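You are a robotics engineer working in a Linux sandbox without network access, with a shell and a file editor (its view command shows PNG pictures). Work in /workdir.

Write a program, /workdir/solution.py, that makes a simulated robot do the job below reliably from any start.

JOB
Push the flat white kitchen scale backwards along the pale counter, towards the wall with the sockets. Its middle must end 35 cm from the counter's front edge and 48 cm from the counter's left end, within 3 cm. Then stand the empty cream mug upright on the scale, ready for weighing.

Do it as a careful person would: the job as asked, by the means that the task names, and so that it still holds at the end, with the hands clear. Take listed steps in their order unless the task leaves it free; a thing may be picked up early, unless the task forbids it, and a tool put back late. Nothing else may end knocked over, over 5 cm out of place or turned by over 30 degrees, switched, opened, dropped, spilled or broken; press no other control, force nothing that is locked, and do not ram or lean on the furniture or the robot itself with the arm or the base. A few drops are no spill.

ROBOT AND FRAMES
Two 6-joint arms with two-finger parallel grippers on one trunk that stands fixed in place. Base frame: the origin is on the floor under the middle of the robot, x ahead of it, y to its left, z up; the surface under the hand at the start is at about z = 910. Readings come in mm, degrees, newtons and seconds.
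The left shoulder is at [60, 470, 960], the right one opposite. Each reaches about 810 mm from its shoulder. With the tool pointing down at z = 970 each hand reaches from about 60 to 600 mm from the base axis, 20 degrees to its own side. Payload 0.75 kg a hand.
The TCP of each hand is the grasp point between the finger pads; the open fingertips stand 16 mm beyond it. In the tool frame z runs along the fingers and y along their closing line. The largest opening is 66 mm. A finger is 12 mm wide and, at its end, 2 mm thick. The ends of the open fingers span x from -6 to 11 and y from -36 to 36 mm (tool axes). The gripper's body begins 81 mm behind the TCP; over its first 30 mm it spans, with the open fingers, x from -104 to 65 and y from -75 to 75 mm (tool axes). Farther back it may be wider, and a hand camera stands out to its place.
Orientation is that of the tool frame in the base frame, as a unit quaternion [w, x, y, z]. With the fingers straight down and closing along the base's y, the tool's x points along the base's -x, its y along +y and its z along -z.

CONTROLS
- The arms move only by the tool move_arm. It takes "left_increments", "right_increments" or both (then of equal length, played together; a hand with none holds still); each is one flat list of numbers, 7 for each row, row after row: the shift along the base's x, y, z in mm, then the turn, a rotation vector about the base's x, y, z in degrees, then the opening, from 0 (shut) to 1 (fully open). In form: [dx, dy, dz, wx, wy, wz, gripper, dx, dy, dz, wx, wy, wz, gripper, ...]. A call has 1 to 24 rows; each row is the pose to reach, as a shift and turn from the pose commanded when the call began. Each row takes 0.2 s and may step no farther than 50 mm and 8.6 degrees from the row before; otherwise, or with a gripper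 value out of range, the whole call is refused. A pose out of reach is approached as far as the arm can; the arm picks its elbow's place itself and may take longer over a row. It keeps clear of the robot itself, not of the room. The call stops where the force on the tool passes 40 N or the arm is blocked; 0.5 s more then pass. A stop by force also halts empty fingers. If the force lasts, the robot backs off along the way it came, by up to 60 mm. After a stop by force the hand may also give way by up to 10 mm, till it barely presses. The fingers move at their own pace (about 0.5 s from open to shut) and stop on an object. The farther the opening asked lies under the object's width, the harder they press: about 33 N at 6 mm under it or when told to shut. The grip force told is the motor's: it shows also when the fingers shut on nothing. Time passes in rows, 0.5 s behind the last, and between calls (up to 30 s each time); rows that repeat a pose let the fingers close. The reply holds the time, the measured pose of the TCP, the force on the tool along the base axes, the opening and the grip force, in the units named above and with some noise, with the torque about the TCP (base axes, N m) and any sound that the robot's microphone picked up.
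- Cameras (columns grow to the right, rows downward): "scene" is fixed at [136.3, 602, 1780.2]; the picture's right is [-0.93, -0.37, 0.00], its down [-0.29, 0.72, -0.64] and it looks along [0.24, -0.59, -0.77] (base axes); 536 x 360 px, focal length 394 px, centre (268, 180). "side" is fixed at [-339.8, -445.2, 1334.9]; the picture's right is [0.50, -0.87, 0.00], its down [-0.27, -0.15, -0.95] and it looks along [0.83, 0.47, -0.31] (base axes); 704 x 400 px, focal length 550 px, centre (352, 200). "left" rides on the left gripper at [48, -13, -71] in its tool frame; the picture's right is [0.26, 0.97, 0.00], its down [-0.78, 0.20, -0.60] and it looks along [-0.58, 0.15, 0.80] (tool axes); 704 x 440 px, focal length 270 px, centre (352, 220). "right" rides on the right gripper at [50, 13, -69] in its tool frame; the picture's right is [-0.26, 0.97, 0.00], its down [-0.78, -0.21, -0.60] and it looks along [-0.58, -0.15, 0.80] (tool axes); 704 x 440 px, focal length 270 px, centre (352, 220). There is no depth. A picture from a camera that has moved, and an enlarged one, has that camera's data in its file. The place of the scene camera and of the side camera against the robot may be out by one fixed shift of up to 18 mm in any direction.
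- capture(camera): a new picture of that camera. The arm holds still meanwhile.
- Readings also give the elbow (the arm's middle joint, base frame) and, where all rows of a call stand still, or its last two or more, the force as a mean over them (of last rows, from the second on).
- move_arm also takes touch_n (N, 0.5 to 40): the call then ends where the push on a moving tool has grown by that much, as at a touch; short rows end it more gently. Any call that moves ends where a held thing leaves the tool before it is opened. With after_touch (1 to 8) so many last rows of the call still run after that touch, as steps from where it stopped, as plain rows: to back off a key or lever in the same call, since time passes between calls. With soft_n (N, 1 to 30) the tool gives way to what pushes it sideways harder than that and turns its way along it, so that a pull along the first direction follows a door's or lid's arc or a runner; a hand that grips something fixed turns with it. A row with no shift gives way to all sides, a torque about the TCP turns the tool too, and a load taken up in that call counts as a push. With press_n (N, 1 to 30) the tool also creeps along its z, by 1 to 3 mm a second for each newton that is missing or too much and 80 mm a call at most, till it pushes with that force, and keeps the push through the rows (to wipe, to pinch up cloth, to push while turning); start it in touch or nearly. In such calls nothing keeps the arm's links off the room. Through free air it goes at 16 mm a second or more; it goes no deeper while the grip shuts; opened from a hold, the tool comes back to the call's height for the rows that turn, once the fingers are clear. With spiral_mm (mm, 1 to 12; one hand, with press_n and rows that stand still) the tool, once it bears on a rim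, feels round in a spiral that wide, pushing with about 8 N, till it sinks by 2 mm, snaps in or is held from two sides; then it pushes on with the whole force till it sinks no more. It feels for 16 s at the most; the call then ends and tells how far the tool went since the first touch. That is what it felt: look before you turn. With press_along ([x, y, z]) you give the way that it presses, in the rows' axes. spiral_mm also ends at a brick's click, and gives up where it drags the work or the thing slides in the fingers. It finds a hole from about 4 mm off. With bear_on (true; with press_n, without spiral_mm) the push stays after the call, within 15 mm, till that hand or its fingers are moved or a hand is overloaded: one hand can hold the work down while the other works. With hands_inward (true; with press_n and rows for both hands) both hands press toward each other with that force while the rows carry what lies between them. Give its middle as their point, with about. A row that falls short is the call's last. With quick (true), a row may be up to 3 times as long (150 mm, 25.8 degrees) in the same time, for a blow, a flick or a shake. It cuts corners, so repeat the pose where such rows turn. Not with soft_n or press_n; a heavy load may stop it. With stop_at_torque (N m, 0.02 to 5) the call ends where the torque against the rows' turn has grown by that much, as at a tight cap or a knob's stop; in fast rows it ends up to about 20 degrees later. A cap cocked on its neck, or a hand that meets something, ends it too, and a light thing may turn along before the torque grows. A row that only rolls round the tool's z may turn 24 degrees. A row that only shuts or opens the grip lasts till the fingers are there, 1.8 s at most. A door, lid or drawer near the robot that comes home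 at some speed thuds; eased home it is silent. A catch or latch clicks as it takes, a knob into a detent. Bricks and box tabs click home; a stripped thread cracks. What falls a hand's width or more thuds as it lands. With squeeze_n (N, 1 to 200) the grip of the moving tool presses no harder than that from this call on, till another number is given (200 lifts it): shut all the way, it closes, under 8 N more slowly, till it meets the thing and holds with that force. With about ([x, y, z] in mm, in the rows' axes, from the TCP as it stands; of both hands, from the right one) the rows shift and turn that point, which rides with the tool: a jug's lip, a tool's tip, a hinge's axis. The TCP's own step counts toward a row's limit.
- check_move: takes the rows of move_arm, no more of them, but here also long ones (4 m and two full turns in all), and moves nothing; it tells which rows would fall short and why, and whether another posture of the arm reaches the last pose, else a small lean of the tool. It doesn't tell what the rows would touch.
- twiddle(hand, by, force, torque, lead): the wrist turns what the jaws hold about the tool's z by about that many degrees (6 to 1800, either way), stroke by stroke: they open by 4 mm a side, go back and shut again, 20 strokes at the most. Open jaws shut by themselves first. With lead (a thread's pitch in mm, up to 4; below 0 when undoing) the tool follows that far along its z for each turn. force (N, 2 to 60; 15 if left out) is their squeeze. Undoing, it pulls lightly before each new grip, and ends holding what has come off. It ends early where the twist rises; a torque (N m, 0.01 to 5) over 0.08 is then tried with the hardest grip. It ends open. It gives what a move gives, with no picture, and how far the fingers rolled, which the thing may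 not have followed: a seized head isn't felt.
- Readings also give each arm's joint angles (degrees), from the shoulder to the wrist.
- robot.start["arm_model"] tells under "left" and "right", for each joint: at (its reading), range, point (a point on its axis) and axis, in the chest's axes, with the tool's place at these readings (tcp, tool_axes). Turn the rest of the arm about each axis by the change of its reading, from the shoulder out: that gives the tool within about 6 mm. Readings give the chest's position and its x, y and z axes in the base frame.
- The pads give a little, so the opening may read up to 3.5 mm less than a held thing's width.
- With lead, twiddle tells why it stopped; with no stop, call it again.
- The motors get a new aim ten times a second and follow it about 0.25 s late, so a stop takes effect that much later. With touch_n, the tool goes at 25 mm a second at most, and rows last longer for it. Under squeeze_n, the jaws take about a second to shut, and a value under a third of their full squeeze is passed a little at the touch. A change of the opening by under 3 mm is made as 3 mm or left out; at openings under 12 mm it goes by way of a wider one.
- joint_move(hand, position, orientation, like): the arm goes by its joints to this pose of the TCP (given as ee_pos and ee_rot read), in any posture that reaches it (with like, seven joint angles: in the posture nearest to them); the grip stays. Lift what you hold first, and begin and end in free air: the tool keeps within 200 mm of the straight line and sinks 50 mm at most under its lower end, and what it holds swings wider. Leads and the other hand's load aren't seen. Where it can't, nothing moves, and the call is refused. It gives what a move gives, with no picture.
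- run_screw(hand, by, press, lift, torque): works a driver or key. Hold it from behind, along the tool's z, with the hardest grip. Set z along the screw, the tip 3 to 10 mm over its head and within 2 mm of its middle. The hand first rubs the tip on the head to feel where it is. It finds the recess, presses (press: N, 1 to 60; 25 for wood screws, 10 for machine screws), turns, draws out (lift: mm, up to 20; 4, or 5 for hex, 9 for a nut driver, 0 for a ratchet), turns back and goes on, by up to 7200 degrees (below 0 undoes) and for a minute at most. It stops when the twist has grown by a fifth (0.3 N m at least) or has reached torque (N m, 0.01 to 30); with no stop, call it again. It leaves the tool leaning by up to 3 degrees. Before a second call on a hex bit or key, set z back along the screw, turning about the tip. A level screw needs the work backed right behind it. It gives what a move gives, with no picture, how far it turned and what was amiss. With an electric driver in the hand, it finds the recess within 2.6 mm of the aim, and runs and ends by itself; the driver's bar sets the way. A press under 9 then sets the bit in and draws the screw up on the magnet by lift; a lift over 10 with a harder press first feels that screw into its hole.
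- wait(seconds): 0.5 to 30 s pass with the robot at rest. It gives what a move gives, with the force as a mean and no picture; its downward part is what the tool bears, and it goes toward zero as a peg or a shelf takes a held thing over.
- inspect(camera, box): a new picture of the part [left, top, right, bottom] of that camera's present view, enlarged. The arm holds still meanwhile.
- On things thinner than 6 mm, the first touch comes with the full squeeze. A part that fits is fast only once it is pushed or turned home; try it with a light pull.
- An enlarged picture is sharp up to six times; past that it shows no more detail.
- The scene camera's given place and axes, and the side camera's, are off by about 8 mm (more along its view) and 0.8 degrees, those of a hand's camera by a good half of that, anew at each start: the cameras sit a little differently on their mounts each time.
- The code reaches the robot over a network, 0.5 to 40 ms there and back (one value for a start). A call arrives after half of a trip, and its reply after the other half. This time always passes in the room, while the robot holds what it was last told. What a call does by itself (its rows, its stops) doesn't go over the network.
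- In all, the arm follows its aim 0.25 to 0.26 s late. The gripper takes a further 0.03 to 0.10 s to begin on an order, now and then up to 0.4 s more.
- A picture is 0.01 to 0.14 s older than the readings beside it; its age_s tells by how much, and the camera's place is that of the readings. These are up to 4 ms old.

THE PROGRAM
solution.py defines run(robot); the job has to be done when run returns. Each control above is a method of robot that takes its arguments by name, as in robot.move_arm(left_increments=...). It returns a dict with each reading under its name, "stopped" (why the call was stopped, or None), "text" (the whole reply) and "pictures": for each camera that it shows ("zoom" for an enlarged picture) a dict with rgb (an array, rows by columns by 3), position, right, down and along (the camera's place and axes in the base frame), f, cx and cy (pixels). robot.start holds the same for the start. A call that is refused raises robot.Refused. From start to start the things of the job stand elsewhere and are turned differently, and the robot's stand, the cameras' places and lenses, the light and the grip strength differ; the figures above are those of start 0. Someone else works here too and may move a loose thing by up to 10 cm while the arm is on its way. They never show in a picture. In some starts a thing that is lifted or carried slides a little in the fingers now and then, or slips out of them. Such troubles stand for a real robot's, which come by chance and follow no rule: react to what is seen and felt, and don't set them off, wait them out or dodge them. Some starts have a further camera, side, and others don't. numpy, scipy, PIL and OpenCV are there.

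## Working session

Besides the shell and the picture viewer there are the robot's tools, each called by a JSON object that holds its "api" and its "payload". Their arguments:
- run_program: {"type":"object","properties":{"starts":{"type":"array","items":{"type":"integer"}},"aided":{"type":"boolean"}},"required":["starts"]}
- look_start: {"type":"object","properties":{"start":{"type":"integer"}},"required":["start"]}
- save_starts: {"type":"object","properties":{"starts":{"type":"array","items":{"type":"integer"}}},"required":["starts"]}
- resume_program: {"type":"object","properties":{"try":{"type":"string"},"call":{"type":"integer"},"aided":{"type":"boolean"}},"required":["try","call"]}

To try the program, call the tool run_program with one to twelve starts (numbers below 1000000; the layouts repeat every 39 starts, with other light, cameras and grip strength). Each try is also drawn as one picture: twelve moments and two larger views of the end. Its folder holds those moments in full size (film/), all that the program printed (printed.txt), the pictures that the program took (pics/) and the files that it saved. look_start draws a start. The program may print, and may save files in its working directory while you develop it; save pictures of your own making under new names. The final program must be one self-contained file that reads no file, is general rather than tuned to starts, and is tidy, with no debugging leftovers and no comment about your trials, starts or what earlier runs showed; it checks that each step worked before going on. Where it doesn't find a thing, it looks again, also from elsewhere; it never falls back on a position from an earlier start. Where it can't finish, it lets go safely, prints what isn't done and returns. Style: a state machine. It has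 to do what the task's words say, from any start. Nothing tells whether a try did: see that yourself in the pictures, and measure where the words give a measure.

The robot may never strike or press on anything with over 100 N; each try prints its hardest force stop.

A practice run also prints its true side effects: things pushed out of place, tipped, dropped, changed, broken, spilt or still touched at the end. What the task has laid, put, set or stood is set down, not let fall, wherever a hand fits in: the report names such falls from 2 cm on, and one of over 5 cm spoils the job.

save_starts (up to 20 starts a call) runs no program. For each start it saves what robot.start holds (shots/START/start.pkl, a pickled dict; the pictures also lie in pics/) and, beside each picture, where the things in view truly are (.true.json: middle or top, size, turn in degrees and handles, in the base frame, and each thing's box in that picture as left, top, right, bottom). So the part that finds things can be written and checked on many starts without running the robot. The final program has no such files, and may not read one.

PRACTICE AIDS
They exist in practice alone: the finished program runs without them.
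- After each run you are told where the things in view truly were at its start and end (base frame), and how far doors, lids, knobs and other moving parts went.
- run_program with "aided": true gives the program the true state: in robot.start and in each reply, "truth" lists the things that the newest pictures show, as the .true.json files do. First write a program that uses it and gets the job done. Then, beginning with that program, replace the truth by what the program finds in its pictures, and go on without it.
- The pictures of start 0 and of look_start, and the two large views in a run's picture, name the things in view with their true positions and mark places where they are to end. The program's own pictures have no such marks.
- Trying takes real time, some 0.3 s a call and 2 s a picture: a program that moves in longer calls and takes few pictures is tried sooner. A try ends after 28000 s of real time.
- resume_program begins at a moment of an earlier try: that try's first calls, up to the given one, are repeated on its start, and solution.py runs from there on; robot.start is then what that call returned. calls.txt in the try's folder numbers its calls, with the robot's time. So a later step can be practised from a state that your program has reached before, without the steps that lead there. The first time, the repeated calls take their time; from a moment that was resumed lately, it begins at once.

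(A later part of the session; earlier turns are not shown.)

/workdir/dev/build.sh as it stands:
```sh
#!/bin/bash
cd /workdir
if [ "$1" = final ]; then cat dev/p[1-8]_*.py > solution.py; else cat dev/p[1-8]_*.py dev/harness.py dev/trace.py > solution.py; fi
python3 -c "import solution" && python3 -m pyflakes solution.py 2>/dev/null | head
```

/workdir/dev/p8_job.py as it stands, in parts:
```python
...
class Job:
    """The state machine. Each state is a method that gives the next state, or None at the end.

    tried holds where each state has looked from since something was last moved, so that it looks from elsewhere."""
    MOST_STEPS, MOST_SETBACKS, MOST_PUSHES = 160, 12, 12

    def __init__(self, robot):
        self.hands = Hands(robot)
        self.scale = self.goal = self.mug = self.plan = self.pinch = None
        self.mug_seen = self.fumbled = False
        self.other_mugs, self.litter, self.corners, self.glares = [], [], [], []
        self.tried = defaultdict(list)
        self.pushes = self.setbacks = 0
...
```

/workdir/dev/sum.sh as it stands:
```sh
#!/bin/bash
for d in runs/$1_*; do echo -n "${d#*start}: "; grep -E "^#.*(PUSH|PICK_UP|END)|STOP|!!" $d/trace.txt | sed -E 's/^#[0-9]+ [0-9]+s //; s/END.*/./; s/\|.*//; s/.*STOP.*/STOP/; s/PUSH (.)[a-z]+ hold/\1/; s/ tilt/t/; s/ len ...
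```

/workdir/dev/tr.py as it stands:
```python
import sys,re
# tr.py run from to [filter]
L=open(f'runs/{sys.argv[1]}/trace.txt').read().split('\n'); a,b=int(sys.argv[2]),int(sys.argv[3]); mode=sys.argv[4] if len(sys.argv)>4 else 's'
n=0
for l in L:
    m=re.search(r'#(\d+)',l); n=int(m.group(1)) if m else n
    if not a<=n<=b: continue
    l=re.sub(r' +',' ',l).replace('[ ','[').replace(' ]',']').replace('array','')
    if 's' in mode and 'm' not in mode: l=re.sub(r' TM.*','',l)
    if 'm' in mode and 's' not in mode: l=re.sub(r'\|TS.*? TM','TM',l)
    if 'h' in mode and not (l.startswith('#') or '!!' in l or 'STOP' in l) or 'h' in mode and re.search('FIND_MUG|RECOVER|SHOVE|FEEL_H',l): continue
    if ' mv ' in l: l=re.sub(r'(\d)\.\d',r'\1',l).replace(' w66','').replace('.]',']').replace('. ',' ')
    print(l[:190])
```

View /workdir/v/a.png

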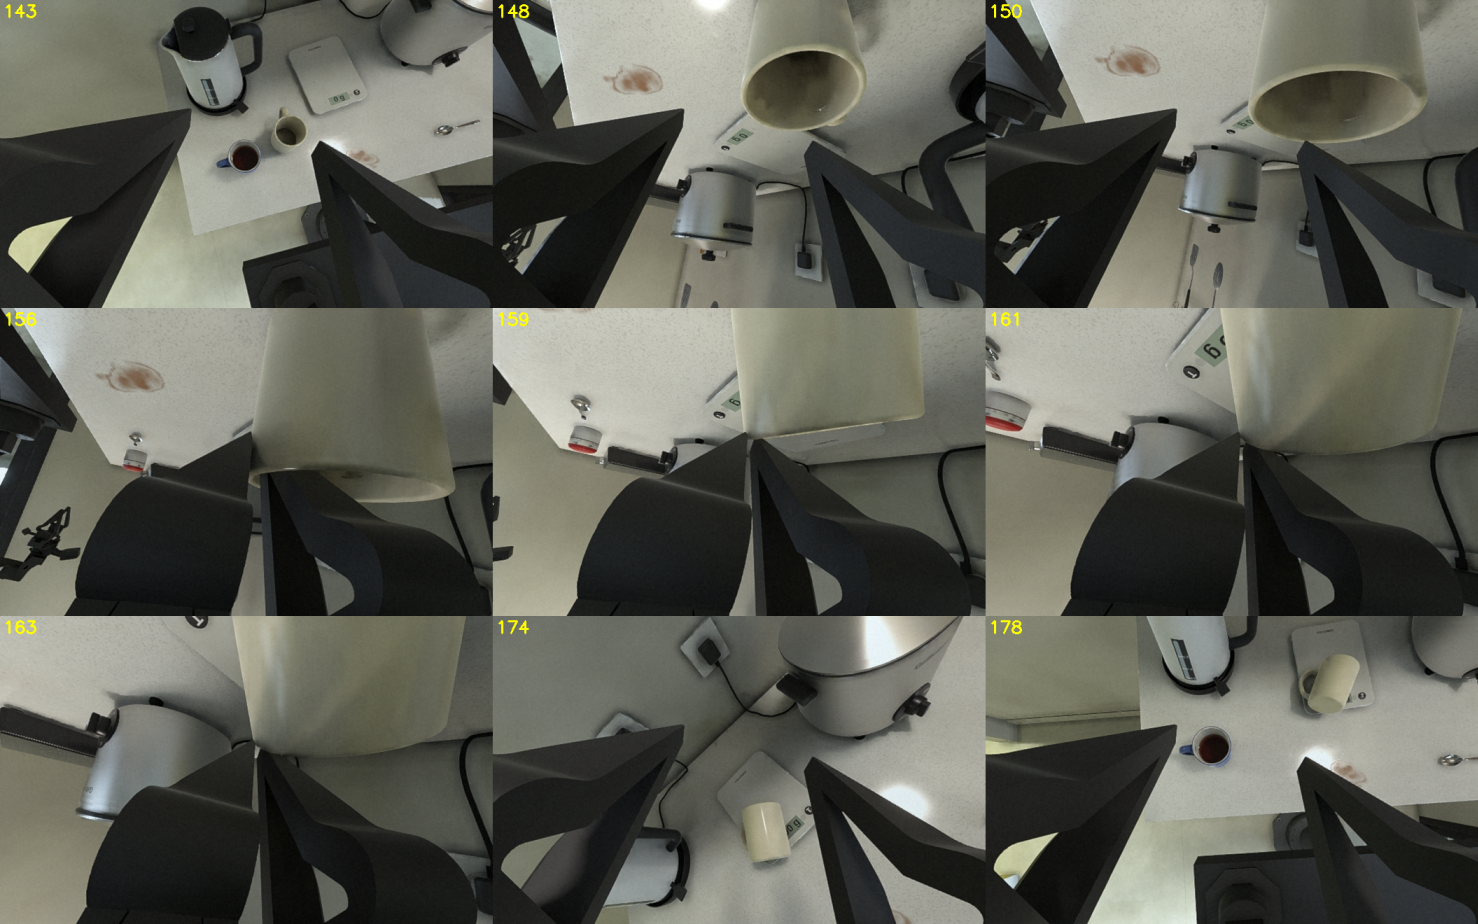

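```bash
cd /workdir && mkdir -p dev/bak020 && cp dev/p[1-8]_*.py solution.py dev/bak020/ && cat dev/harness.py && sed -i 's/MOST_STEPS, MOST_SETBACKS, MOST_PUSHES = 160, 12, 12/&/' dev/p8_job.py && dev/build.sh && cat >> solution.py <<'E'
Job.MOST_SETBACKS=4
E
grep -l "mug_droop\|droop" dev/t*.py; ls runs | cut -d_ -f1 | uniq -c | tr '\n' ' '
```

```text
# ======== development only
import pickle, traceback, time
np.set_printoptions(precision=1,suppress=True,linewidth=200)
def note_truth(truth,r):
    T=r.get('truth') or []
    m=sorted([t for t in T if t['name']=='mug'],key=lambda t:t['centre'][1])
    for t in T: truth[t['name']]=t
    if len(m)==2 and 'blue' not in truth: truth['blue']=m[1]
    if 'blue' in truth and m:
        d=[norm(np.array(t['centre'])-truth['blue']['centre']) for t in m]
        for t,e in zip(m,d):
            truth['blue' if (e==min(d) and (len(m)==2 or e<15)) else 'cream']=t
    elif m: truth['cream']=m[0]
def true_mug(t): return Mug(np.array(t['centre'][:2])-19*direction(rad(t['yaw'])),rad(t['yaw']),t['centre'][2]+47.5)
def true_scale(T): return Place(np.array(T['kitchen scale']['centre'][:2]),rad(T['kitchen scale']['yaw']+90))
def true_corner(T): return np.array([280,T['tea counter worktop']['top'][1]+750])
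class Spy:
    def __init__(s,robot): s._r=robot; s.start=robot.start; s.Refused=robot.Refused; s.log=[('start',{},robot.start)]; s.truth={}; note_truth(s.truth,robot.start)
    def __getattr__(s,n):
        f=getattr(s._r,n)
        def g(**k):
            r=f(**k); s.log.append((n,k,r)); note_truth(s.truth,r); return r
        return g
    def mark(s,tag,**k): s.log.append(('mark',dict(tag=tag,**k),{}))
    def save(s): pickle.dump(s.log,open('log.pkl','wb'))
dev/t31.py
      1 002       1 003       1 004       3 005       2 006       1 007       8 008       3 009       6 010       6 011      12 012      12 013      12 014       6 015       6 016       8 017      12 018       3 019      12 020 
```

{"api": "run_program", "payload": {"starts": [22,61,100,139,69,108], "aided": true}}

```text
start 22: the program ran to its end; ended at 645 s after 301 calls; force stops 0; side effects: mug tipped; picture: runs/021_start22/film.png
truly, at the start (base frame, mm): kitchen scale middle [422.0, 79.0, 919.0], turned -90.0 degrees; tea counter worktop top [629.0, -50.0, 910.0], turned -90.0 degrees; mug middle [529.0, 386.0, 957.0], turned -5.0 degrees; mug middle [480.0, 529.0, 957.0], turned 90.0 degrees; dial middle [430.0, -270.0, 958.0], turned to 0.0 degrees (shut 0.0, open 355.0); induction plate heat dial middle [479.0, -610.0, 947.0], turned to 210.0 degrees (shut 210.0, open 0.0); kitchen timer middle [430.0, -270.0, 927.0], turned -90.0 degrees; kitchen scale tare button middle [336.0, 24.0, 929.0], slid to -0.0 (shut 0.0, open 2.0); kettle switch middle [623.0, 483.0, 948.0], turned to 0.0 degrees (shut 0.0, open 14.0); top tea counter drawer middle [566.0, 388.0, 787.0], slid to 0.0 (shut 0.0, open 475.0); induction plate middle [655.0, -530.0, 942.0],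 turned -90.0 degrees
truly, at the end (base frame, mm): kitchen scale middle [675.0, 196.0, 919.0], turned -90.0 degrees; tea counter worktop top [629.0, -50.0, 910.0], turned -90.0 degrees; mug middle [581.0, 366.0, 941.0], turned -50.0 degrees; mug middle [480.0, 529.0, 957.0], turned 90.0 degrees; induction plate heat dial middle [479.0, -610.0, 947.0], turned to 210.0 degrees (shut 210.0, open 0.0); dial middle [430.0, -270.0, 958.0], turned to 0.0 degrees (shut 0.0, open 355.0); kitchen timer middle [430.0, -270.0, 927.0], turned -90.0 degrees; kettle switch middle [623.0, 483.0, 948.0], turned to 0.0 degrees (shut 0.0, open 14.0); induction plate middle [655.0, -530.0, 942.0], turned -90.0 degrees
truly, parts that move: dial turns from 0 (shut) to 355 (open) degrees: 0 at the start, 0 to 0 on the way, 0 at the end; induction plate heat dial turns from 210 (shut) to 0 (open) degrees: 210 at the start, 210 to 210 on the way, 210 at the end; kitchen scale tare button slides from 0 (shut) to 2 (open) mm: -0 at the start, -0 to -0 on the way, -0 at the end; kettle switch turns from 0 (shut) to 14 (open) degrees: 0 at the start, 0 to 0 on the way, 0 at the end; top tea counter drawer slides from 0 (shut) to 475 (open) mm: 0 at the start, 0 to 0 on the way, 0 at the end; kettle lid turns from 0 (shut) to 82 (open) degrees: -0 at the start, -0 to -0 on the way, -0 at the end; electric cooking pot heat dial turns from 210 (shut) to 0 (open) degrees: 210 at the start, 210 to 210 on the way, 210 at the end; left tea counter cupboard door turns from 0 (shut) to 94 (open) degrees: 0 at the start, 0 to 0 on the way, 0 at the end
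push: the scale isn't before the fingers
carry: the mug slipped out
find_mug: the cream mug isn't to be seen standing
find_mug: the cream mug isn't to be seen standing
find_mug: the cream mug isn't to be seen standing
Not done: the mug isn't on the scale

start 61: the program ran to its end; ended at 253 s after 162 calls; force stops 0; side effects: none; picture: runs/021_start61/film.png
truly, at the start (base frame, mm): kitchen scale middle [422.0, 79.0, 919.0], turned -90.0 degrees; tea counter worktop top [629.0, -50.0, 910.0], turned -90.0 degrees; mug middle [529.0, 386.0, 957.0], turned -5.0 degrees; dial middle [430.0, -270.0, 958.0], turned to 0.0 degrees (shut 0.0, open 355.0); induction plate heat dial middle [479.0, -610.0, 947.0], turned to 210.0 degrees (shut 210.0, open 0.0); kitchen timer middle [430.0, -270.0, 927.0], turned -90.0 degrees; mug middle [480.0, 529.0, 957.0], turned 90.0 degrees; kitchen scale tare button middle [336.0, 24.0, 929.0], slid to -0.0 (shut 0.0, open 2.0); induction plate middle [655.0, -530.0, 942.0], turned -90.0 degrees; kettle switch middle [623.0, 483.0, 948.0], turned to 0.0 degrees (shut 0.0, open 14.0)
truly, at the end (base frame, mm): kitchen scale middle [667.0, 210.0, 919.0], turned -94.0 degrees; tea counter worktop top [629.0, -50.0, 910.0], turned -90.0 degrees; mug middle [678.0, 200.0, 975.0], turned 11.0 degrees; mug middle [480.0, 529.0, 957.0], turned 90.0 degrees; induction plate heat dial middle [479.0, -610.0, 947.0], turned to 210.0 degrees (shut 210.0, open 0.0); dial middle [430.0, -270.0, 958.0], turned to 0.0 degrees (shut 0.0, open 355.0); kitchen timer middle [430.0, -270.0, 927.0], turned -90.0 degrees; kettle switch middle [623.0, 483.0, 948.0], turned to 0.0 degrees (shut 0.0, open 14.0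); induction plate middle [655.0, -530.0, 942.0], turned -90.0 degrees
truly, parts that move: dial turns from 0 (shut) to 355 (open) degrees: 0 at the start, 0 to 0 on the way, 0 at the end; induction plate heat dial turns from 210 (shut) to 0 (open) degrees: 210 at the start, 210 to 210 on the way, 210 at the end; kitchen scale tare button slides from 0 (shut) to 2 (open) mm: -0 at the start, -0 to -0 on the way, -0 at the end; kettle switch turns from 0 (shut) to 14 (open) degrees: 0 at the start, 0 to 0 on the way, 0 at the end; electric cooking pot heat dial turns from 210 (shut) to 0 (open) degrees: 210 at the start, 210 to 210 on the way, 210 at the end; kettle lid turns from 0 (shut) to 82 (open) degrees: -0 at the start, -0 to -0 on the way, -0 at the end; top tea counter drawer slides from 0 (shut) to 475 (open) mm: 0 at the start, 0 to 0 on the way, 0 at the end; left tea counter cupboard door turns from 0 (shut) to 94 (open) degrees: 0 at the start, 0 to 0 on the way, 0 at the end
push: the scale isn't before the fingers
Done.

start 100: the program ran to its end; ended at 210 s after 132 calls; force stops 0; side effects: none; picture: runs/021_start100/film.png
truly, at the start (base frame, mm): kitchen scale middle [422.0, 79.0, 919.0], turned -90.0 degrees; tea counter worktop top [629.0, -50.0, 910.0], turned -90.0 degrees; mug middle [529.0, 387.0, 957.0], turned -5.0 degrees; kitchen scale tare button middle [336.0, 24.0, 929.0], slid to -0.0 (shut 0.0, open 2.0); teaspoon middle [420.0, -100.0, 917.0], turned 90.0 degrees; mug middle [480.0, 529.0, 957.0], turned 90.0 degrees; dial middle [430.0, -270.0, 958.0], turned to 0.0 degrees (shut 0.0, open 355.0); kettle switch middle [623.0, 483.0, 948.0], turned to 0.0 degrees (shut 0.0, open 14.0);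 kitchen timer middle [430.0, -270.0, 927.0], turned -90.0 degrees; electric cooking pot heat dial middle [603.0, -110.0, 962.0], turned to 210.0 degrees (shut 210.0, open 0.0); kettle lid middle [720.0, 535.0, 1125.0], turned to -0.0 degrees (shut 0.0, open 82.0); kettle middle [720.0, 507.0, 1024.0], turned -90.0 degrees; top tea counter drawer middle [566.0, 388.0, 787.0], slid to 0.0 (shut 0.0, open 475.0); kettle base middle [720.0, 538.0, 921.0], turned -90.0 degrees
truly, at the end (base frame, mm): kitchen scale middle [674.0, 232.0, 919.0], turned -90.0 degrees; tea counter worktop top [629.0, -50.0, 910.0], turned -90.0 degrees; mug middle [684.0, 226.0, 975.0], turned 14.0 degrees; mug middle [480.0, 529.0, 957.0], turned 90.0 degrees; induction plate heat dial middle [479.0, -610.0, 947.0], turned to 210.0 degrees (shut 210.0, open 0.0); dial middle [430.0, -270.0, 958.0], turned to 0.0 degrees (shut 0.0, open 355.0); kitchen timer middle [430.0, -270.0, 927.0], turned -90.0 degrees; kettle switch middle [623.0, 483.0, 948.0], turned to 0.0 degrees (shut 0.0, open 14.0); induction plate middle [655.0, -530.0, 942.0], turned -90.0 degrees
truly, parts that move: kitchen scale tare button slides from 0 (shut) to 2 (open) mm: -0 at the start, -0 to -0 on the way, -0 at the end; dial turns from 0 (shut) to 355 (open) degrees: 0 at the start, 0 to 0 on the way, 0 at the end; kettle switch turns from 0 (shut) to 14 (open) degrees: 0 at the start, 0 to 0 on the way, 0 at the end; electric cooking pot heat dial turns from 210 (shut) to 0 (open) degrees: 210 at the start, 210 to 210 on the way, 210 at the end; kettle lid turns from 0 (shut) to 82 (open) degrees: -0 at the start, -0 to -0 on the way, -0 at the end; top tea counter drawer slides from 0 (shut) to 475 (open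) mm: 0 at the start, 0 to 0 on the way, 0 at the end; induction plate heat dial turns from 210 (shut) to 0 (open) degrees: 210 at the start, 210 to 210 on the way, 210 at the end; second tea counter drawer slides from 0 (shut) to 475 (open) mm: 0 at the start, 0 to 0 on the way, 0 at the end
push: the scale isn't before the fingers
Done.

start 139: the program ran to its end; ended at 215 s after 145 calls; force stops 0; side effects: none; picture: runs/021_start139/film.png
truly, at the start (base frame, mm): kitchen scale middle [422.0, 79.0, 919.0], turned -90.0 degrees; tea counter worktop top [629.0, -50.0, 910.0], turned -90.0 degrees; mug middle [529.0, 386.0, 957.0], turned -5.0 degrees; mug middle [480.0, 529.0, 957.0], turned 90.0 degrees; dial middle [430.0, -270.0, 958.0], turned to 0.0 degrees (shut 0.0, open 355.0); induction plate heat dial middle [479.0, -610.0, 947.0], turned to 210.0 degrees (shut 210.0, open 0.0); kitchen timer middle [430.0, -270.0, 927.0], turned -90.0 degrees; kettle switch middle [623.0, 483.0, 948.0], turned to 0.0 degrees (shut 0.0, open 14.0); kitchen scale tare button middle [336.0, 24.0, 929.0], slid to -0.0 (shut 0.0, open 2.0); top tea counter drawer middle [566.0, 388.0, 787.0], slid to 0.0 (shut 0.0, open 475.0); induction plate middle [655.0, -530.0, 942.0], turned -90.0 degrees; kettle lid middle [721.0, 535.0, 1125.0], turned to -0.0 degrees (shut 0.0, open 82.0); kettle middle [720.0, 507.0, 1024.0], turned -90.0 degrees
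truly, at the end (base frame, mm): kitchen scale middle [670.0, 218.0, 919.0], turned -93.0 degrees; tea counter worktop top [629.0, -50.0, 910.0], turned -90.0 degrees; mug middle [685.0, 207.0, 975.0], turned 7.0 degrees; mug middle [480.0, 529.0, 957.0], turned 90.0 degrees; induction plate heat dial middle [479.0, -610.0, 947.0], turned to 210.0 degrees (shut 210.0, open 0.0); dial middle [430.0, -270.0, 958.0], turned to 0.0 degrees (shut 0.0, open 355.0); kitchen timer middle [430.0, -270.0, 927.0], turned -90.0 degrees; kettle switch middle [623.0, 483.0, 948.0], turned to 0.0 degrees (shut 0.0, open 14.0); induction plate middle [655.0, -530.0, 942.0], turned -90.0 degrees
truly, parts that move: dial turns from 0 (shut) to 355 (open) degrees: 0 at the start, 0 to 0 on the way, 0 at the end; induction plate heat dial turns from 210 (shut) to 0 (open) degrees: 210 at the start, 210 to 210 on the way, 210 at the end; kettle switch turns from 0 (shut) to 14 (open) degrees: 0 at the start, 0 to 0 on the way, 0 at the end; kitchen scale tare button slides from 0 (shut) to 2 (open) mm: -0 at the start, -0 to -0 on the way, -0 at the end; top tea counter drawer slides from 0 (shut) to 475 (open) mm: 0 at the start, 0 to 0 on the way, 0 at the end; kettle lid turns from 0 (shut) to 82 (open) degrees: -0 at the start, -0 to -0 on the way, -0 at the end; electric cooking pot heat dial turns from 210 (shut) to 0 (open) degrees: 210 at the start, 210 to 210 on the way, 210 at the end; left tea counter cupboard door turns from 0 (shut) to 94 (open) degrees: 0 at the start, 0 to 0 on the way, 0 at the end
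push: the scale isn't before the fingers
Done.

start 69: the program ran to its end; ended at 136 s after 83 calls; force stops 1, the hardest at 40 N; side effects: none; picture: runs/021_start69/film.png
truly, at the start (base frame, mm): kitchen scale middle [597.0, -127.0, 919.0], turned -90.0 degrees; tea counter worktop top [629.0, -400.0, 910.0], turned -90.0 degrees; mug middle [490.0, 71.0, 957.0], turned 145.0 degrees; kitchen scale tare button middle [511.0, -182.0, 929.0], slid to -0.0 (shut 0.0, open 2.0); teaspoon middle [420.0, -450.0, 917.0], turned 90.0 degrees; mug middle [550.0, 268.0, 957.0], turned 90.0 degrees; kettle switch middle [623.0, 133.0, 948.0], turned to 0.0 degrees (shut 0.0, open 14.0); top tea counter drawer middle [566.0, 38.0, 787.0], slid to 0.0 (shut 0.0, open 475.0); electric cooking pot heat dial middle [603.0, -460.0, 962.0], turned to 210.0 degrees (shut 210.0, open 0.0); kettle lid middle [721.0, 185.0, 1125.0], turned to -0.0 degrees (shut 0.0, open 82.0)
truly, at the end (base frame, mm): kitchen scale middle [676.0, -126.0, 919.0], turned -91.0 degrees; tea counter worktop top [629.0, -400.0, 910.0], turned -90.0 degrees; mug middle [671.0, -123.0, 975.0], turned 108.0 degrees; teaspoon middle [420.0, -450.0, 917.0], turned 90.0 degrees; dial middle [430.0, -620.0, 958.0], turned to 0.0 degrees (shut 0.0, open 355.0); kitchen timer middle [430.0, -620.0, 927.0], turned -90.0 degrees; electric cooking pot heat dial middle [603.0, -460.0, 962.0], turned to 210.0 degrees (shut 210.0, open 0.0); mug middle [550.0, 268.0, 957.0], turned 90.0 degrees
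truly, parts that move: kitchen scale tare button slides from 0 (shut) to 2 (open) mm: -0 at the start, -0 to -0 on the way, -0 at the end; kettle switch turns from 0 (shut) to 14 (open) degrees: 0 at the start, 0 to 0 on the way, 0 at the end; top tea counter drawer slides from 0 (shut) to 475 (open) mm: 0 at the start, 0 to 0 on the way, 0 at the end; electric cooking pot heat dial turns from 210 (shut) to 0 (open) degrees: 210 at the start, 210 to 210 on the way, 210 at the end; kettle lid turns from 0 (shut) to 82 (open) degrees: -0 at the start, -0 to -0 on the way, -0 at the end; dial turns from 0 (shut) to 355 (open) degrees: 0 at the start, 0 to 0 on the way, 0 at the end; second tea counter drawer slides from 0 (shut) to 475 (open) mm: 0 at the start, 0 to 0 on the way, 0 at the end
Done.

start 108: the program ran to its end; ended at 226 s after 127 calls; force stops 4, the hardest at 40 N; side effects: none; picture: runs/021_start108/film.png
truly, at the start (base frame, mm): kitchen scale middle [597.0, -127.0, 919.0], turned -90.0 degrees; tea counter worktop top [629.0, -400.0, 910.0], turned -90.0 degrees; mug middle [490.0, 71.0, 957.0], turned 145.0 degrees; dial middle [430.0, -620.0, 958.0], turned to 0.0 degrees (shut 0.0, open 355.0); kitchen timer middle [430.0, -620.0, 927.0], turned -90.0 degrees; mug middle [550.0, 268.0, 957.0], turned 90.0 degrees; teaspoon middle [420.0, -450.0, 917.0], turned 90.0 degrees; kettle switch middle [623.0, 133.0, 948.0], turned to 0.0 degrees (shut 0.0, open 14.0); kitchen scale tare button middle [511.0, -182.0, 929.0], slid to -0.0 (shut 0.0, open 2.0); induction plate heat dial middle [479.0, -960.0, 947.0], turned to 210.0 degrees (shut 210.0, open 0.0); top tea counter drawer middle [566.0, 38.0, 787.0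], slid to 0.0 (shut 0.0, open 475.0); kettle lid middle [720.0, 185.0, 1125.0], turned to -0.0 degrees (shut 0.0, open 82.0)
truly, at the end (base frame, mm): kitchen scale middle [678.0, -126.0, 919.0], turned -90.0 degrees; tea counter worktop top [629.0, -400.0, 910.0], turned -90.0 degrees; mug middle [692.0, -109.0, 975.0], turned 72.0 degrees; teaspoon middle [420.0, -450.0, 917.0], turned 90.0 degrees; dial middle [430.0, -620.0, 958.0], turned to 0.0 degrees (shut 0.0, open 355.0); kitchen timer middle [430.0, -620.0, 927.0], turned -90.0 degrees; electric cooking pot heat dial middle [603.0, -460.0, 962.0], turned to 210.0 degrees (shut 210.0, open 0.0); mug middle [550.0, 268.0, 957.0], turned 90.0 degrees
truly, parts that move: dial turns from 0 (shut) to 355 (open) degrees: 0 at the start, 0 to 0 on the way, 0 at the end; kettle switch turns from 0 (shut) to 14 (open) degrees: 0 at the start, 0 to 0 on the way, 0 at the end; kitchen scale tare button slides from 0 (shut) to 2 (open) mm: -0 at the start, -0 to -0 on the way, -0 at the end; induction plate heat dial turns from 210 (shut) to 0 (open) degrees: 210 at the start, 210 to 210 on the way, 210 at the end; top tea counter drawer slides from 0 (shut) to 475 (open) mm: 0 at the start, 0 to 0 on the way, 0 at the end; kettle lid turns from 0 (shut) to 82 (open) degrees: -0 at the start, -0 to -0 on the way, -0 at the end; electric cooking pot heat dial turns from 210 (shut) to 0 (open) degrees: 210 at the start, 210 to 210 on the way, 210 at the end
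carry: the mug slipped out
Done.
```

```bash
cd /workdir && dev/sum.sh 021 | cut -c1-400; python dev/tr.py 021_start22 100 160 m; cat dev/t31.py; cat dev/data.py
```

```text
100: l54t0L234 <the scale isn't before the fingers> l60t0L181^ l0t18L60 [l t36] . 
108: r0t24L77 [r t48] STOP <the mug slipped out> [l t45] [r t48] STOP STOP STOP . 
139: l54t0L225 <the scale isn't before the fingers> r66t42L69 l54t0L78 l30t30L71 [l t36] . 
22: l54t0L230 <the scale isn't before the fingers> r66t42L114^ r60t42L50 r54t42L14 r54t42L14 r60t42L10 r54t42L13 l36t42L96 [l t39] <the mug slipped out> <the cream mug isn't to be seen standing> <the cream mug isn't to be seen standing> <the cream mug isn't to be seen standing> . 
61: l54t0L230 <the scale isn't before the fingers> r66t36L68 l42t36L73 l42t36L73 [l t39] . 
69: r0t24L77 [r t48] STOP . 
 #100 mv r at[472 57 950] err[1 -0 5] F[-16 -17 -0] 
 #101 pic right TM[510.1 387.7] z910.0 t0 d[-2.1 -1.3]2
 drift [-2.9 -2.4]
 #102 mv r at[476 64 933] err[-0 1 0] F[-15 -20 -1] 
 #103 mv r at[487 71 930] err[0 -2 -0] F[-18 -22 -2] 
 #104 pic right TM[510.1 387.7] z910.0 t0 d[-2.1 -1.3]2
 drift [-2.9 -2.9]
 #105 mv r at[496 83 930] err[-1 -0 -0] F[-19 -23 -2] 
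 #106 pic right TM[510.1 387.7] z910.0 t0 d[-2.1 -1.3]2
 drift [-10. -8.8]
 #107 mv r at[491 76 948] err[1 0 -5] F[21 26 0] 
 #108 mv r at[475 61 981] err[-0 0 1] F[21 25 2] 
#108 209s SURVEY TM[510.1 387.7] z910.0 t0 d[-2.1 -1.3]2
 #112 pic left TM[510.1 387.7] z910.0 t0 d[-2.1 -1.3]2
 trust l dP[0. 0. -2.8] dA[3. 1.3 -0.] tw[3. 1.3 -0.] tcp[0. 0. -2.8] calTrue
 trust l dP[0. 0. -0.1] dA[0. -0. 0.3] tw[3. 1.3 0.3] tcp[0. 0. -2.9] calTrue
#112 221s FIND_MUG TM[510.1 387.7] z910.0 t0 d[0.9 -1.4]2
#112 221s CHOOSE miss[82.9 69.1] others[([479.5, 510.7])] lit9 TM[510.1 387.7] z910.0 t0 d[0.9 -1.4]2
#112 221s PUSH right hold54 tilt42 len14 top0 TM[510.1 387.7] z910.0 t0 d[0.9 -1.4]2
 #113 mv l at[266 477 1134] err[-3 -2 -5] F[8 3 9] 
 #114 mv r at[460 26 1059] err[0 0 -15] F[-14 -19 -6] BIG sag[-0 0 -0 0 0 -0] 
 #115 mv r at[460 25 1042] err[0 0 -4] F[18 22 5] 
 #116 pic right TM[510.1 387.7] z910.0 t0 d[0.9 -1.4]2
 trust r dP[0. 0. 9.7] dA[2.9 4.5 -3.5] tw[2.9 4.5 -3.5] tcp[0. 0. 9.7] calTrue
 #117 mv r at[472 56 977] err[0 -1 3] F[-11 -13 0] 
 #118 pic right TM[510.1 387.7] z910.0 t0 d[0.9 -1.4]2
 drift [-2.5 2.6]
#118 263s FEEL_HEIGHT TM[510.1 387.7] z910.0 t0 d[0.9 -1.4]2
 #119 mv r at[477 68 950] err[-1 0 -0] F[-15 -21 -1] 
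 #120 pic right TM[510.1 387.7] z910.0 t0 d[0.9 -1.4]2
 drift [1.6 2.6]
 #121 mv r at[479 67 937] err[0 -1 -1] F[2 3 6] 
 #122 mv r at[478 69 932] err[-0 1 0] F[3 5 9] w65 
 #123 mv r at[478 70 932] err[0 2 8] F[2 5 12] w65 
 #124 mv r at[478 71 932] err[0 0 -0] F[-9 -10 5] w65 
 #125 mv r at[478 69 957] err[0 1 -1] F[-0 -1 -9] 
#125 271s SHOVE TM[510.1 387.7] z910.0 t0 d[0.9 -1.4]2
 #126 mv r at[469 62 972] err[-1 0 -1] F[19 22 0] 
 #127 pic right TM[510.1 387.7] z910.0 t0 d[0.9 -1.4]2
 drift [-7.4 -9.3]
 #128 mv r at[475 61 949] err[0 -2 3] F[2 5 5] 
 #129 pic right TM[510.1 387.7] z910.0 t0 d[0.9 -1.4]2
 drift [-3.3 -3.4]
 #130 mv r at[479 70 934] err[-0 1 1] F[-16 -21 -0] 
 #131 mv r at[490 78 930] err[0 -0 -0] F[-19 -22 -2] 
 #132 pic right TM[510.1 387.7] z910.0 t0 d[0.9 -1.4]2
 drift [-1.3 -1.9]
 #133 mv r at[499 87 931] err[-1 -0 -0] F[-23 -28 -2] 
 #134 pic right TM[510.1 387.7] z910.0 t0 d[0.9 -1.4]2
 drift [-7.1 -6.7]
 #135 mv r at[494 80 948] err[1 0 -5] F[23 29 0] 
 #136 mv r at[478 67 981] err[-0 1 1] F[20 25 2] 
#136 280s SURVEY TM[510.1 387.7] z910.0 t0 d[0.9 -1.4]2
 #141 pic left TM[510.1 387.7] z910.0 t0 d[0.9 -1.4]2
 trust l dP[0. 0. -3.3] dA[3.2 1.6 -0.] tw[3.2 1.6 -0.] tcp[0. 0. -3.3] calTrue
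 trust l dP[0. 0. 0.7] dA[-0. 0.2 0.5] tw[3.1 1.7 0.5] tcp[0. 0. -2.6] calTrue
#141 293s FIND_MUG TM[510.1 387.7] z910.0 t0 d[0.9 -1.6]2
#141 293s CHOOSE miss[79.3 66.3] others[([479.5, 512.1])] lit83 TM[510.1 387.7] z910.0 t0 d[0.9 -1.6]2
#141 293s PUSH right hold60 tilt42 len10 top0 TM[510.1 387.7] z910.0 t0 d[0.9 -1.6]2
 #143 mv l at[267 476 1136] err[-2 -3 -3] F[0 0 3] 
 #144 mv r at[474 56 1057] err[-4 4 -16] F[-16 -23 -7] BIG sag[0 -0 -0 -0 -0 0] 
 #145 mv r at[490 46 1006] err[1 -0 -4] F[18 25 3] 
 #146 pic right TM[510.1 387.7] z910.0 t0 d[0.9 -1.6]2
 trust r dP[-0. 0. 7.1] dA[1. 3.5 -4.2] tw[1. 3.5 -4.2] tcp[-0. 0. 7.1] calTrue
 #147 mv r at[476 54 979] err[-0 1 5] F[-17 -18 -3] 
 #148 pic right TM[510.1 387.7] z910.0 t0 d[0.9 -1.6]2
 drift [-5.9 -4.8]
#148 338s FEEL_HEIGHT TM[510.1 387.7] z910.0 t0 d[0.9 -1.6]2
 #149 mv r at[478 57 949] err[-1 0 -1] F[4 4 6] 
 #150 pic right TM[510.1 387.7] z910.0 t0 d[0.9 -1.6]2
 drift [-4.3 -2.5]
 #151 mv r at[480 56 939] err[0 -1 -0] F[4 3 6] 
 #152 mv r at[478 58 929] err[-1 0 -1] F[-3 -5 4] 
 #153 mv r at[479 59 929] err[-0 2 5] F[5 5 12] w65 
 #154 mv r at[480 59 928] err[0 2 13] F[5 5 15] w65 
 #155 mv r at[478 60 928] err[-1 1 0] F[-2 -2 5] 
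 #156 mv r at[479 58 957] err[-0 1 -2] F[-0 1 -9] 
#156 346s SHOVE TM[510.1 387.7] z910.0 t0 d[0.9 -1.6]2
 #157 mv r at[466 45 973] err[-1 -0 -0] F[19 21 1] 
 #158 pic right TM[510.1 387.7] z910.0 t0 d[0.9 -1.6]2
 drift [0.1 -0.9]
 #159 mv r at[479 54 950] err[2 -0 4] F[-16 -18 0] 
 #160 pic right TM[510.1 387.7] z910.0 t0 d[0.9 -1.6]2
 drift [-2.6 -2.5]
exec(open('dev/data.py').read())
def droop(view, mug):
    """How much lower than it should a held mug's near lip shows, light against the shade inside."""
    near = RING[((view.position[:2] - mug.xy - MUG_RADIUS * RING) * RING).sum(1) > 0]
    drops = np.arange(-6.0, 21.0, 0.5)
    lips = at_height(mug.xy + (MUG_RADIUS - MUG_WALL / 2) * near, mug.rim - drops[:, None])
    outside, inside = (pick(grey(blur(view.tone, 1.5)), view.project(lips + offset * UP)) for offset in (-1.5, 1.5))
    seen = view.sees(lips + 3 * UP)
    score = blur(share(np.clip(outside - inside, -0.25, 0.25) * seen, seen, 1, 5)[None], 2.0)[0]
    return drops[np.argmax(score)], score.max()
for d in sorted(sum([glob.glob(f'runs/{r}_*') for r in sys.argv[1:]],[])):
    last=None; out=[]
    for tag,a,v,rgb,T in hand_views(d):
        if tag=='carry':
            M=true_mug(T['cream']); foot=T['cream']['foot_top_z'][0]
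            if last!='carry':
                if out: print(d[5:].ljust(12),' '.join(out))
                out=[]
                side=np.sign((a.position[:2]-M.xy)@a.axes[:2,1]); tilt=np.arccos(-a.axes[2,2]); out.append(f't{np.degrees(tilt):.0f}')
            hd=bearing(a.axes[:,1])-np.pi/2
            P,A=Pinch(a,side,tilt).pose(np.zeros(2),0.0,hd)
            mug=Mug(a.position[:2]-P[:2],None,a.position[2]-P[2])
            s=droop(v,mug)
            out.append(f'{mug.rim-95-foot:.0f}:[{s[0]:.0f},{s[1]*100:.0f}]')
        last=tag
    if out: print(d[5:].ljust(12),' '.join(out))
import pickle,glob,json,sys,time
sys.path.insert(0,'dev')
exec(''.join(open(f).read() for f in sorted(glob.glob('dev/p[1-7]_*.py'))+['dev/harness.py']))
def hand_views(d,tags=None,errors=True):
    L=pickle.load(open(d+'/log.pkl','rb')); s=L[0][2]
    arms={n:Arm(n,s) for n in('left','right')}
    truth={}; tag=None; n=-1
    for name,k,r in L:
        if name=='mark':
            tag=k['tag']
            for x,e in k.get('errors',{}).items():
                if errors and isinstance(e,tuple): arms[x].shift,arms[x].twist=e
        else: n+=1
        if 'left_ee_pos' in r:
            for a in arms.values(): a.read(r)
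        note_truth(truth,r)
        if name=='capture' and k['camera'] in arms:
            a=arms[k['camera']]; p=r['pictures'][a.name]; v=a.view(p); a.n=n
            if tags is not None and tag not in tags: continue
            yield tag,a,v,np.ascontiguousarray(p['rgb']).copy(),dict(truth)
def draw(im,v,P,c,closed=False):
    u=v.project(P); cv2.polylines(im,[np.clip(u*16,-1e6,1e6).astype(np.int32)],closed,c,1,cv2.LINE_AA,4)
def label(im,t): cv2.putText(im,t,(4,22),0,0.7,(255,255,0),2); return im
def sheet(ims,cols,f=1.0,out='v/a.png'):
    ims=list(ims)
    while len(ims)%cols: ims.append(ims[0]*0)
    im=np.vstack([np.hstack(ims[i:i+cols]) for i in range(0,len(ims),cols)])[...,::-1]
    cv2.imwrite(out,cv2.resize(im,None,fx=f,fy=f,interpolation=cv2.INTER_AREA))
```

```bash
cd /workdir && python dev/tr.py 021_start108 0 130 h; python dev/tr.py 021_start108 45 130 m | grep -v trust | head -90
```

```text
#0 0s SEARCH |TS[597. -127.]0 TM[505.6 60.1] z910.0 t0
#5 8s SURVEY |TS[597. -127.]0 d[1.8 -1.1]-0.5 TM[505.6 60.1] z910.0 t0 d[3.9 1.8]None
#11 20s CHOOSE miss[77.4 -2.4] others[([550. , 252.8])] lit0 |TS[597. -127.]0 d[-3.4 -3.6]0.3 TM[505.6 60.1] z910.0 t0 d[0.9 -0.8]-1
#11 20s PUSH right hold0 tilt24 len77 top0 |TS[597. -127.]0 d[-3.4 -3.6]0.3 TM[505.6 60.1] z910.0 t0 d[0.9 -0.8]-1
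#40 51s SURVEY |TS[678. -126.]0 d[1. -2.8]0.3 TM[505.6 60.1] z910.0 t0 d[0.9 -0.8]-1
#45 66s CHOOSE miss[0.1 -6.9] others[([550., 244.])] lit247 |TS[678. -126.]0 d[1.7 -7.]-0.2 TM[505.6 60.1] z910.0 t0 d[-0.6 -5.1]-1
#45 66s PICK_UP right s-1 t48 h36 turn-24 to[669.1 -138.7]1023.0 |TS[678. -126.]0 d[1.7 -7.]-0.2 TM[505.6 60.1] z910.0 t0 d[-0.6 -5.1]-1
#53 91s CARRY |TS[678. -126.]0 d[1.7 -7.]-0.2 TM[507.2 59.6] z910.0 t1 d[-0.5 -1.2]1
 #57 mv r at[540 23 1013] err[-24 32 -18] F[-12 -15 -5] w7 BIG sag[-0 -2 0 0 -0 0] STOP stopped in row 3 (right hand): the force on the tool passed its limit 
 !! Setback('the mug slipped out')
#68 116s CHOOSE miss[0.1 -6.9] others[([563.5, 239.6])] lit247 |TS[678. -126.]0 d[1.7 -7.]-0.2 TM[560.2 22.6] z910.0 t0 d[1.8 -0.2]0
#68 116s PICK_UP left s-1 t45 h-54 turn0 to[455. 10.2]1005.0 |TS[678. -126.]0 d[1.7 -7.]-0.2 TM[560.2 22.6] z910.0 t0 d[1.8 -0.2]0
#76 134s CARRY |TS[678. -126.]0 d[1.7 -7.]-0.2 TM[561. 14.8] z909.0 t2 d[-2.5 12.1]11
#82 139s SET_DOWN |TS[678. -126.]0 d[1.7 -7.]-0.2 TM[460.2 -7.] z926.0 t7 d[12.2 19.1]17
#89 148s SURVEY |TS[678. -126.]0 d[1.7 -7.]-0.2 TM[466.9 -15.4] z910.0 t0 d[-11.9 25.5]21
#93 157s CHOOSE miss[-3.9 -2.9] others[([547., 250.])] lit203 |TS[678. -126.]0 d[-1.4 -4.]0.4 TM[466.9 -15.4] z910.0 t0 d[-3.9 -1.7]0
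#93 157s PICK_UP right s-1 t48 h12 turn0 to[666.1 -135.7]1023.0 |TS[678. -126.]0 d[-1.4 -4.]0.4 TM[466.9 -15.4] z910.0 t0 d[-3.9 -1.7]0
#100 181s CARRY |TS[678. -126.]0 d[-1.4 -4.]0.4 TM[471.3 -18.7] z910.0 t1 d[-0.3 -0.5]5
#110 189s SET_DOWN |TS[678. -126.]0 d[-1.4 -4.]0.4 TM[679.3 -134.] z944.0 t8 d[-28.3 7.1]14
 #111 mv r at[682 -169 1022] err[0 1 -6] F[10 6 4] w6 STOP stopped in row 3 (right hand): the force on the tool passed its limit 
 #112 mv r at[682 -169 1027] err[0 0 6] F[-20 -11 -8] w6 STOP stopped in row 2 (right hand): the force on the tool passed its limit 
 #113 mv r at[682 -168 1021] err[1 2 8] F[-16 -10 -7] w6 STOP stopped in row 5 (right hand): the force on the tool passed its limit 
#118 200s SURVEY |TS[678. -126.]0 d[-1.4 -4.]0.4 TM[686.1 -127.1] z928.0 t0 d[-20. -8.7]33
#126 219s CHOOSE miss[-13.2 15.8] others[([554.5, 242.1])] lit273 |TS[678. -126.]0 d[5.1 -20.]-2.1 TM[686.1 -127.1] z928.0 t0 d[12. -15.9]33
#127 226s END |TS[678. -126.]0 d[5.1 -20.]-2.1 TM[686.1 -127.1] z928.0 t0 d[12. -15.9]33
 #45 pic left TM[505.6 60.1] z910.0 t0 d[0.9 -0.8]-1
#45 66s FIND_MUG TM[505.6 60.1] z910.0 t0 d[-0.6 -5.1]-1
#45 66s CHOOSE miss[0.1 -6.9] others[([550., 244.])] lit247 TM[505.6 60.1] z910.0 t0 d[-0.6 -5.1]-1
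#45 66s PICK_UP right s-1 t48 h36 turn-24 to[669.1 -138.7]1023.0 TM[505.6 60.1] z910.0 t0 d[-0.6 -5.1]-1
 #47 mv l at[266 481 1140] err[-3 1 0] F[0 -1 4] 
 #48 mv r at[449 -20 1070] err[4 -2 -12] F[-10 -15 -4] 
 #49 pic right TM[505.6 60.1] z910.0 t0 d[-0.6 -5.1]-1
 #50 mv r at[528 26 1038] err[2 -0 -2] F[-22 -24 -9] 
 #51 pic right TM[505.6 60.1] z910.0 t0 d[1.3 -1.7]-1
 #52 mv r at[534 33 998] err[-0 0 -0] F[4 5 7] 
#53 91s CARRY TM[507.2 59.6] z910.0 t1 d[-0.5 -1.2]1
 #54 mv r at[535 32 1009] err[0 -0 -6] F[-23 -28 -11] w7 
 #55 mv r at[535 32 1018] err[0 -0 1] F[-5 -7 -12] w7 
 #56 pic right TM[514.9 61.] z923.0 t5 d[-8.2 -2.7]7
 #57 mv r at[540 23 1013] err[-24 32 -18] F[-12 -15 -5] w7 BIG sag[-0 -2 0 0 -0 0] STOP stopped in row 3 (right hand): the force on the tool passed its limit 
 !! Setback('the mug slipped out')
#58 96s RECOVER TM[560.2 22.6] z910.0 t0 d[-32.2 9.1]18
 #60 mv r at[555 -11 1104] err[0 0 18] F[-1 -2 -10] w65 BIG sag[-0 -2 0 0 -0 0] 
#60 100s FIND_MUG TM[560.2 22.6] z910.0 t0 d[-32.2 9.1]18
 #64 pic left TM[560.2 22.6] z910.0 t0 d[-32.2 9.1]18
 #66 pic left TM[560.2 22.6] z910.0 t0 d[18.3 -14.4]None
 #68 pic left TM[560.2 22.6] z910.0 t0 d[21.3 -18.6]None
#68 116s CHOOSE miss[0.1 -6.9] others[([563.5, 239.6])] lit247 TM[560.2 22.6] z910.0 t0 d[1.8 -0.2]0
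#68 116s PICK_UP left s-1 t45 h-54 turn0 to[455. 10.2]1005.0 TM[560.2 22.6] z910.0 t0 d[1.8 -0.2]0
 #69 mv l at[482 31 1086] err[0 2 -7] F[17 -18 6] 
 #70 mv l at[497 38 1089] err[0 0 3] F[-16 14 -9] 
 #71 pic left TM[560.2 22.6] z910.0 t0 d[1.8 -0.2]0
 #72 mv l at[522 5 1038] err[-1 -0 -2] F[-16 15 -5] 
 #73 pic left TM[560.2 22.6] z910.0 t0 d[-5. 3.2]0
 #74 mv l at[532 -0 995] err[-1 1 -3] F[2 -2 5] 
 #75 mv l at[533 -2 1001] err[0 -1 1] F[-7 9 -5] 
#76 134s CARRY TM[561. 14.8] z909.0 t2 d[-2.5 12.1]11
 #77 mv l at[532 -1 1022] err[-0 0 -5] F[-2 3 -10] w6 
 #78 mv l at[533 -1 1026] err[0 0 -1] F[-1 2 -11] w6 
 #79 pic left TM[563.1 13.4] z928.0 t4 d[-4.6 13.5]14
 #80 mv l at[481 -13 1025] err[-0 -1 -4] F[20 -18 0] w5 
 #81 pic left TM[513.5 0.1] z926.0 t5 d[10.8 19.5]16
 #82 mv l at[428 -19 1027] err[-1 -1 2] F[14 -19 0] w5 
#82 139s SET_DOWN TM[460.2 -7.] z926.0 t7 d[12.2 19.1]17
 #83 mv l at[430 -15 1014] err[0 2 3] F[-2 3 -0] w5 
 #84 mv l at[428 -18 1005] err[-0 -0 2] F[1 -1 3] w5 
 #85 mv l at[426 -21 1003] err[-2 -3 7] F[2 -5 9] w5 
 #86 mv l at[426 -22 1003] err[-3 -5 15] F[2 -5 12] w5 BIG sag[-0 -0 -1 2 0 -2] 
 #87 mv l at[424 -23 1003] err[-1 -0 -0] F[0 2 0] w5 
 #89 mv l at[418 -18 1053] err[0 -1 8] F[2 -0 -7] 
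#89 148s SURVEY TM[466.9 -15.4] z910.0 t0 d[-11.9 25.5]21
 #93 pic left TM[466.9 -15.4] z910.0 t0 d[-11.9 25.5]21
#93 157s FIND_MUG TM[466.9 -15.4] z910.0 t0 d[-3.9 -1.7]0
#93 157s CHOOSE miss[-3.9 -2.9] others[([547., 250.])] lit203 TM[466.9 -15.4] z910.0 t0 d[-3.9 -1.7]0
#93 157s PICK_UP right s-1 t48 h12 turn0 to[666.1 -135.7]1023.0 TM[466.9 -15.4] z910.0 t0 d[-3.9 -1.7]0
 #94 mv l at[267 480 1143] err[-2 0 3] F[8 -1 7] 
 #95 mv r at[403 -2 1062] err[2 0 -13] F[-9 -22 -8] w65 
 #96 pic right TM[466.9 -15.4] z910.0 t0 d[-3.9 -1.7]0
 #97 mv r at[471 -55 1041] err[-1 -0 -0] F[12 21 2] w65 
 #98 pic right TM[466.9 -15.4] z910.0 t0 d[0.2 -2.2]0
 #99 mv r at[487 -53 1000] err[0 0 0] F[2 4 7] w65 
#100 181s CARRY TM[471.3 -18.7] z910.0 t1 d[-0.3 -0.5]5
 #101 mv r at[487 -53 1008] err[0 0 -10] F[0 -0 -12] w6 
 #102 mv r at[486 -53 1018] err[-0 0 -0] F[-0 0 -12] w6 
 #103 pic right TM[479.3 -16.] z922.0 t7 d[-8.3 -3.3]14
 #104 mv r at[545 -91 1045] err[-0 -1 5] F[-16 -15 -6] w6 
 #105 pic right TM[540.3 -54.] z950.0 t8 d[-32. 12.]14
 #106 mv r at[591 -117 1040] err[0 0 -0] F[-19 -15 -8] w6 
 #107 pic right TM[587. -80.] z945.0 t8 d[-26.4 6.1]15
 #108 mv r at[636 -144 1040] err[-0 -0 -0] F[-25 -16 -10] w6 
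 #109 pic right TM[632.3 -108.] z945.0 t8 d[-26.6 7.5]14
 #110 mv r at[682 -170 1038] err[0 0 -1] F[-32 -18 -12] w6 
#110 189s SET_DOWN TM[679.3 -134.] z944.0 t8 d[-28.3 7.1]14
 #111 mv r at[682 -169 1022] err[0 1 -6] F[10 6 4] w6 STOP stopped in row 3 (right hand): the force on the tool passed its limit 
 #112 mv r at[682 -169 1027] err[0 0 6] F[-20 -11 -8] w6 STOP stopped in row 2 (right hand): the force on the tool passed its limit 
 #113 mv r at[682 -168 1021] err[1 2 8] F[-16 -10 -7] w6 STOP stopped in row 5 (right hand): the force on the tool passed its limit 
 #114 mv r at[683 -166 1019] err[1 4 13] F[25 13 8] w6 
 #115 mv r at[683 -166 1018] err[1 3 21] F[22 12 11] w6 BIG sag[-0 -2 -0 0 -0 0] 
 #116 mv r at[682 -164 1019] err[-0 2 0] F[-15 -8 -8] w6 
 #118 mv r at[673 -161 1092] err[0 2 28] F[-2 -1 -9] BIG sag[-0 -2 -0 0 -0 0] 
#118 200s SURVEY TM[686.1 -127.1] z928.0 t0 d[-20. -8.7]33
 #122 pic left TM[686.1 -127.1] z928.0 t0 d[-20. -8.7]33
 #124 pic left TM[686.1 -127.1] z928.0 t0 d[-12.3 -29.2]33
 #126 pic left TM[686.1 -127.1] z928.0 t0 d[2.4 -31.8]33
#126 219s FIND_MUG TM[686.1 -127.1] z928.0 t0 d[12. -15.9]33
#126 219s CHOOSE miss[-13.2 15.8] others[([554.5, 242.1])] lit273 TM[686.1 -127.1] z928.0 t0 d[12. -15.9]33
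#127 226s END TM[686.1 -127.1] z928.0 t0 d[12. -15.9]33
```

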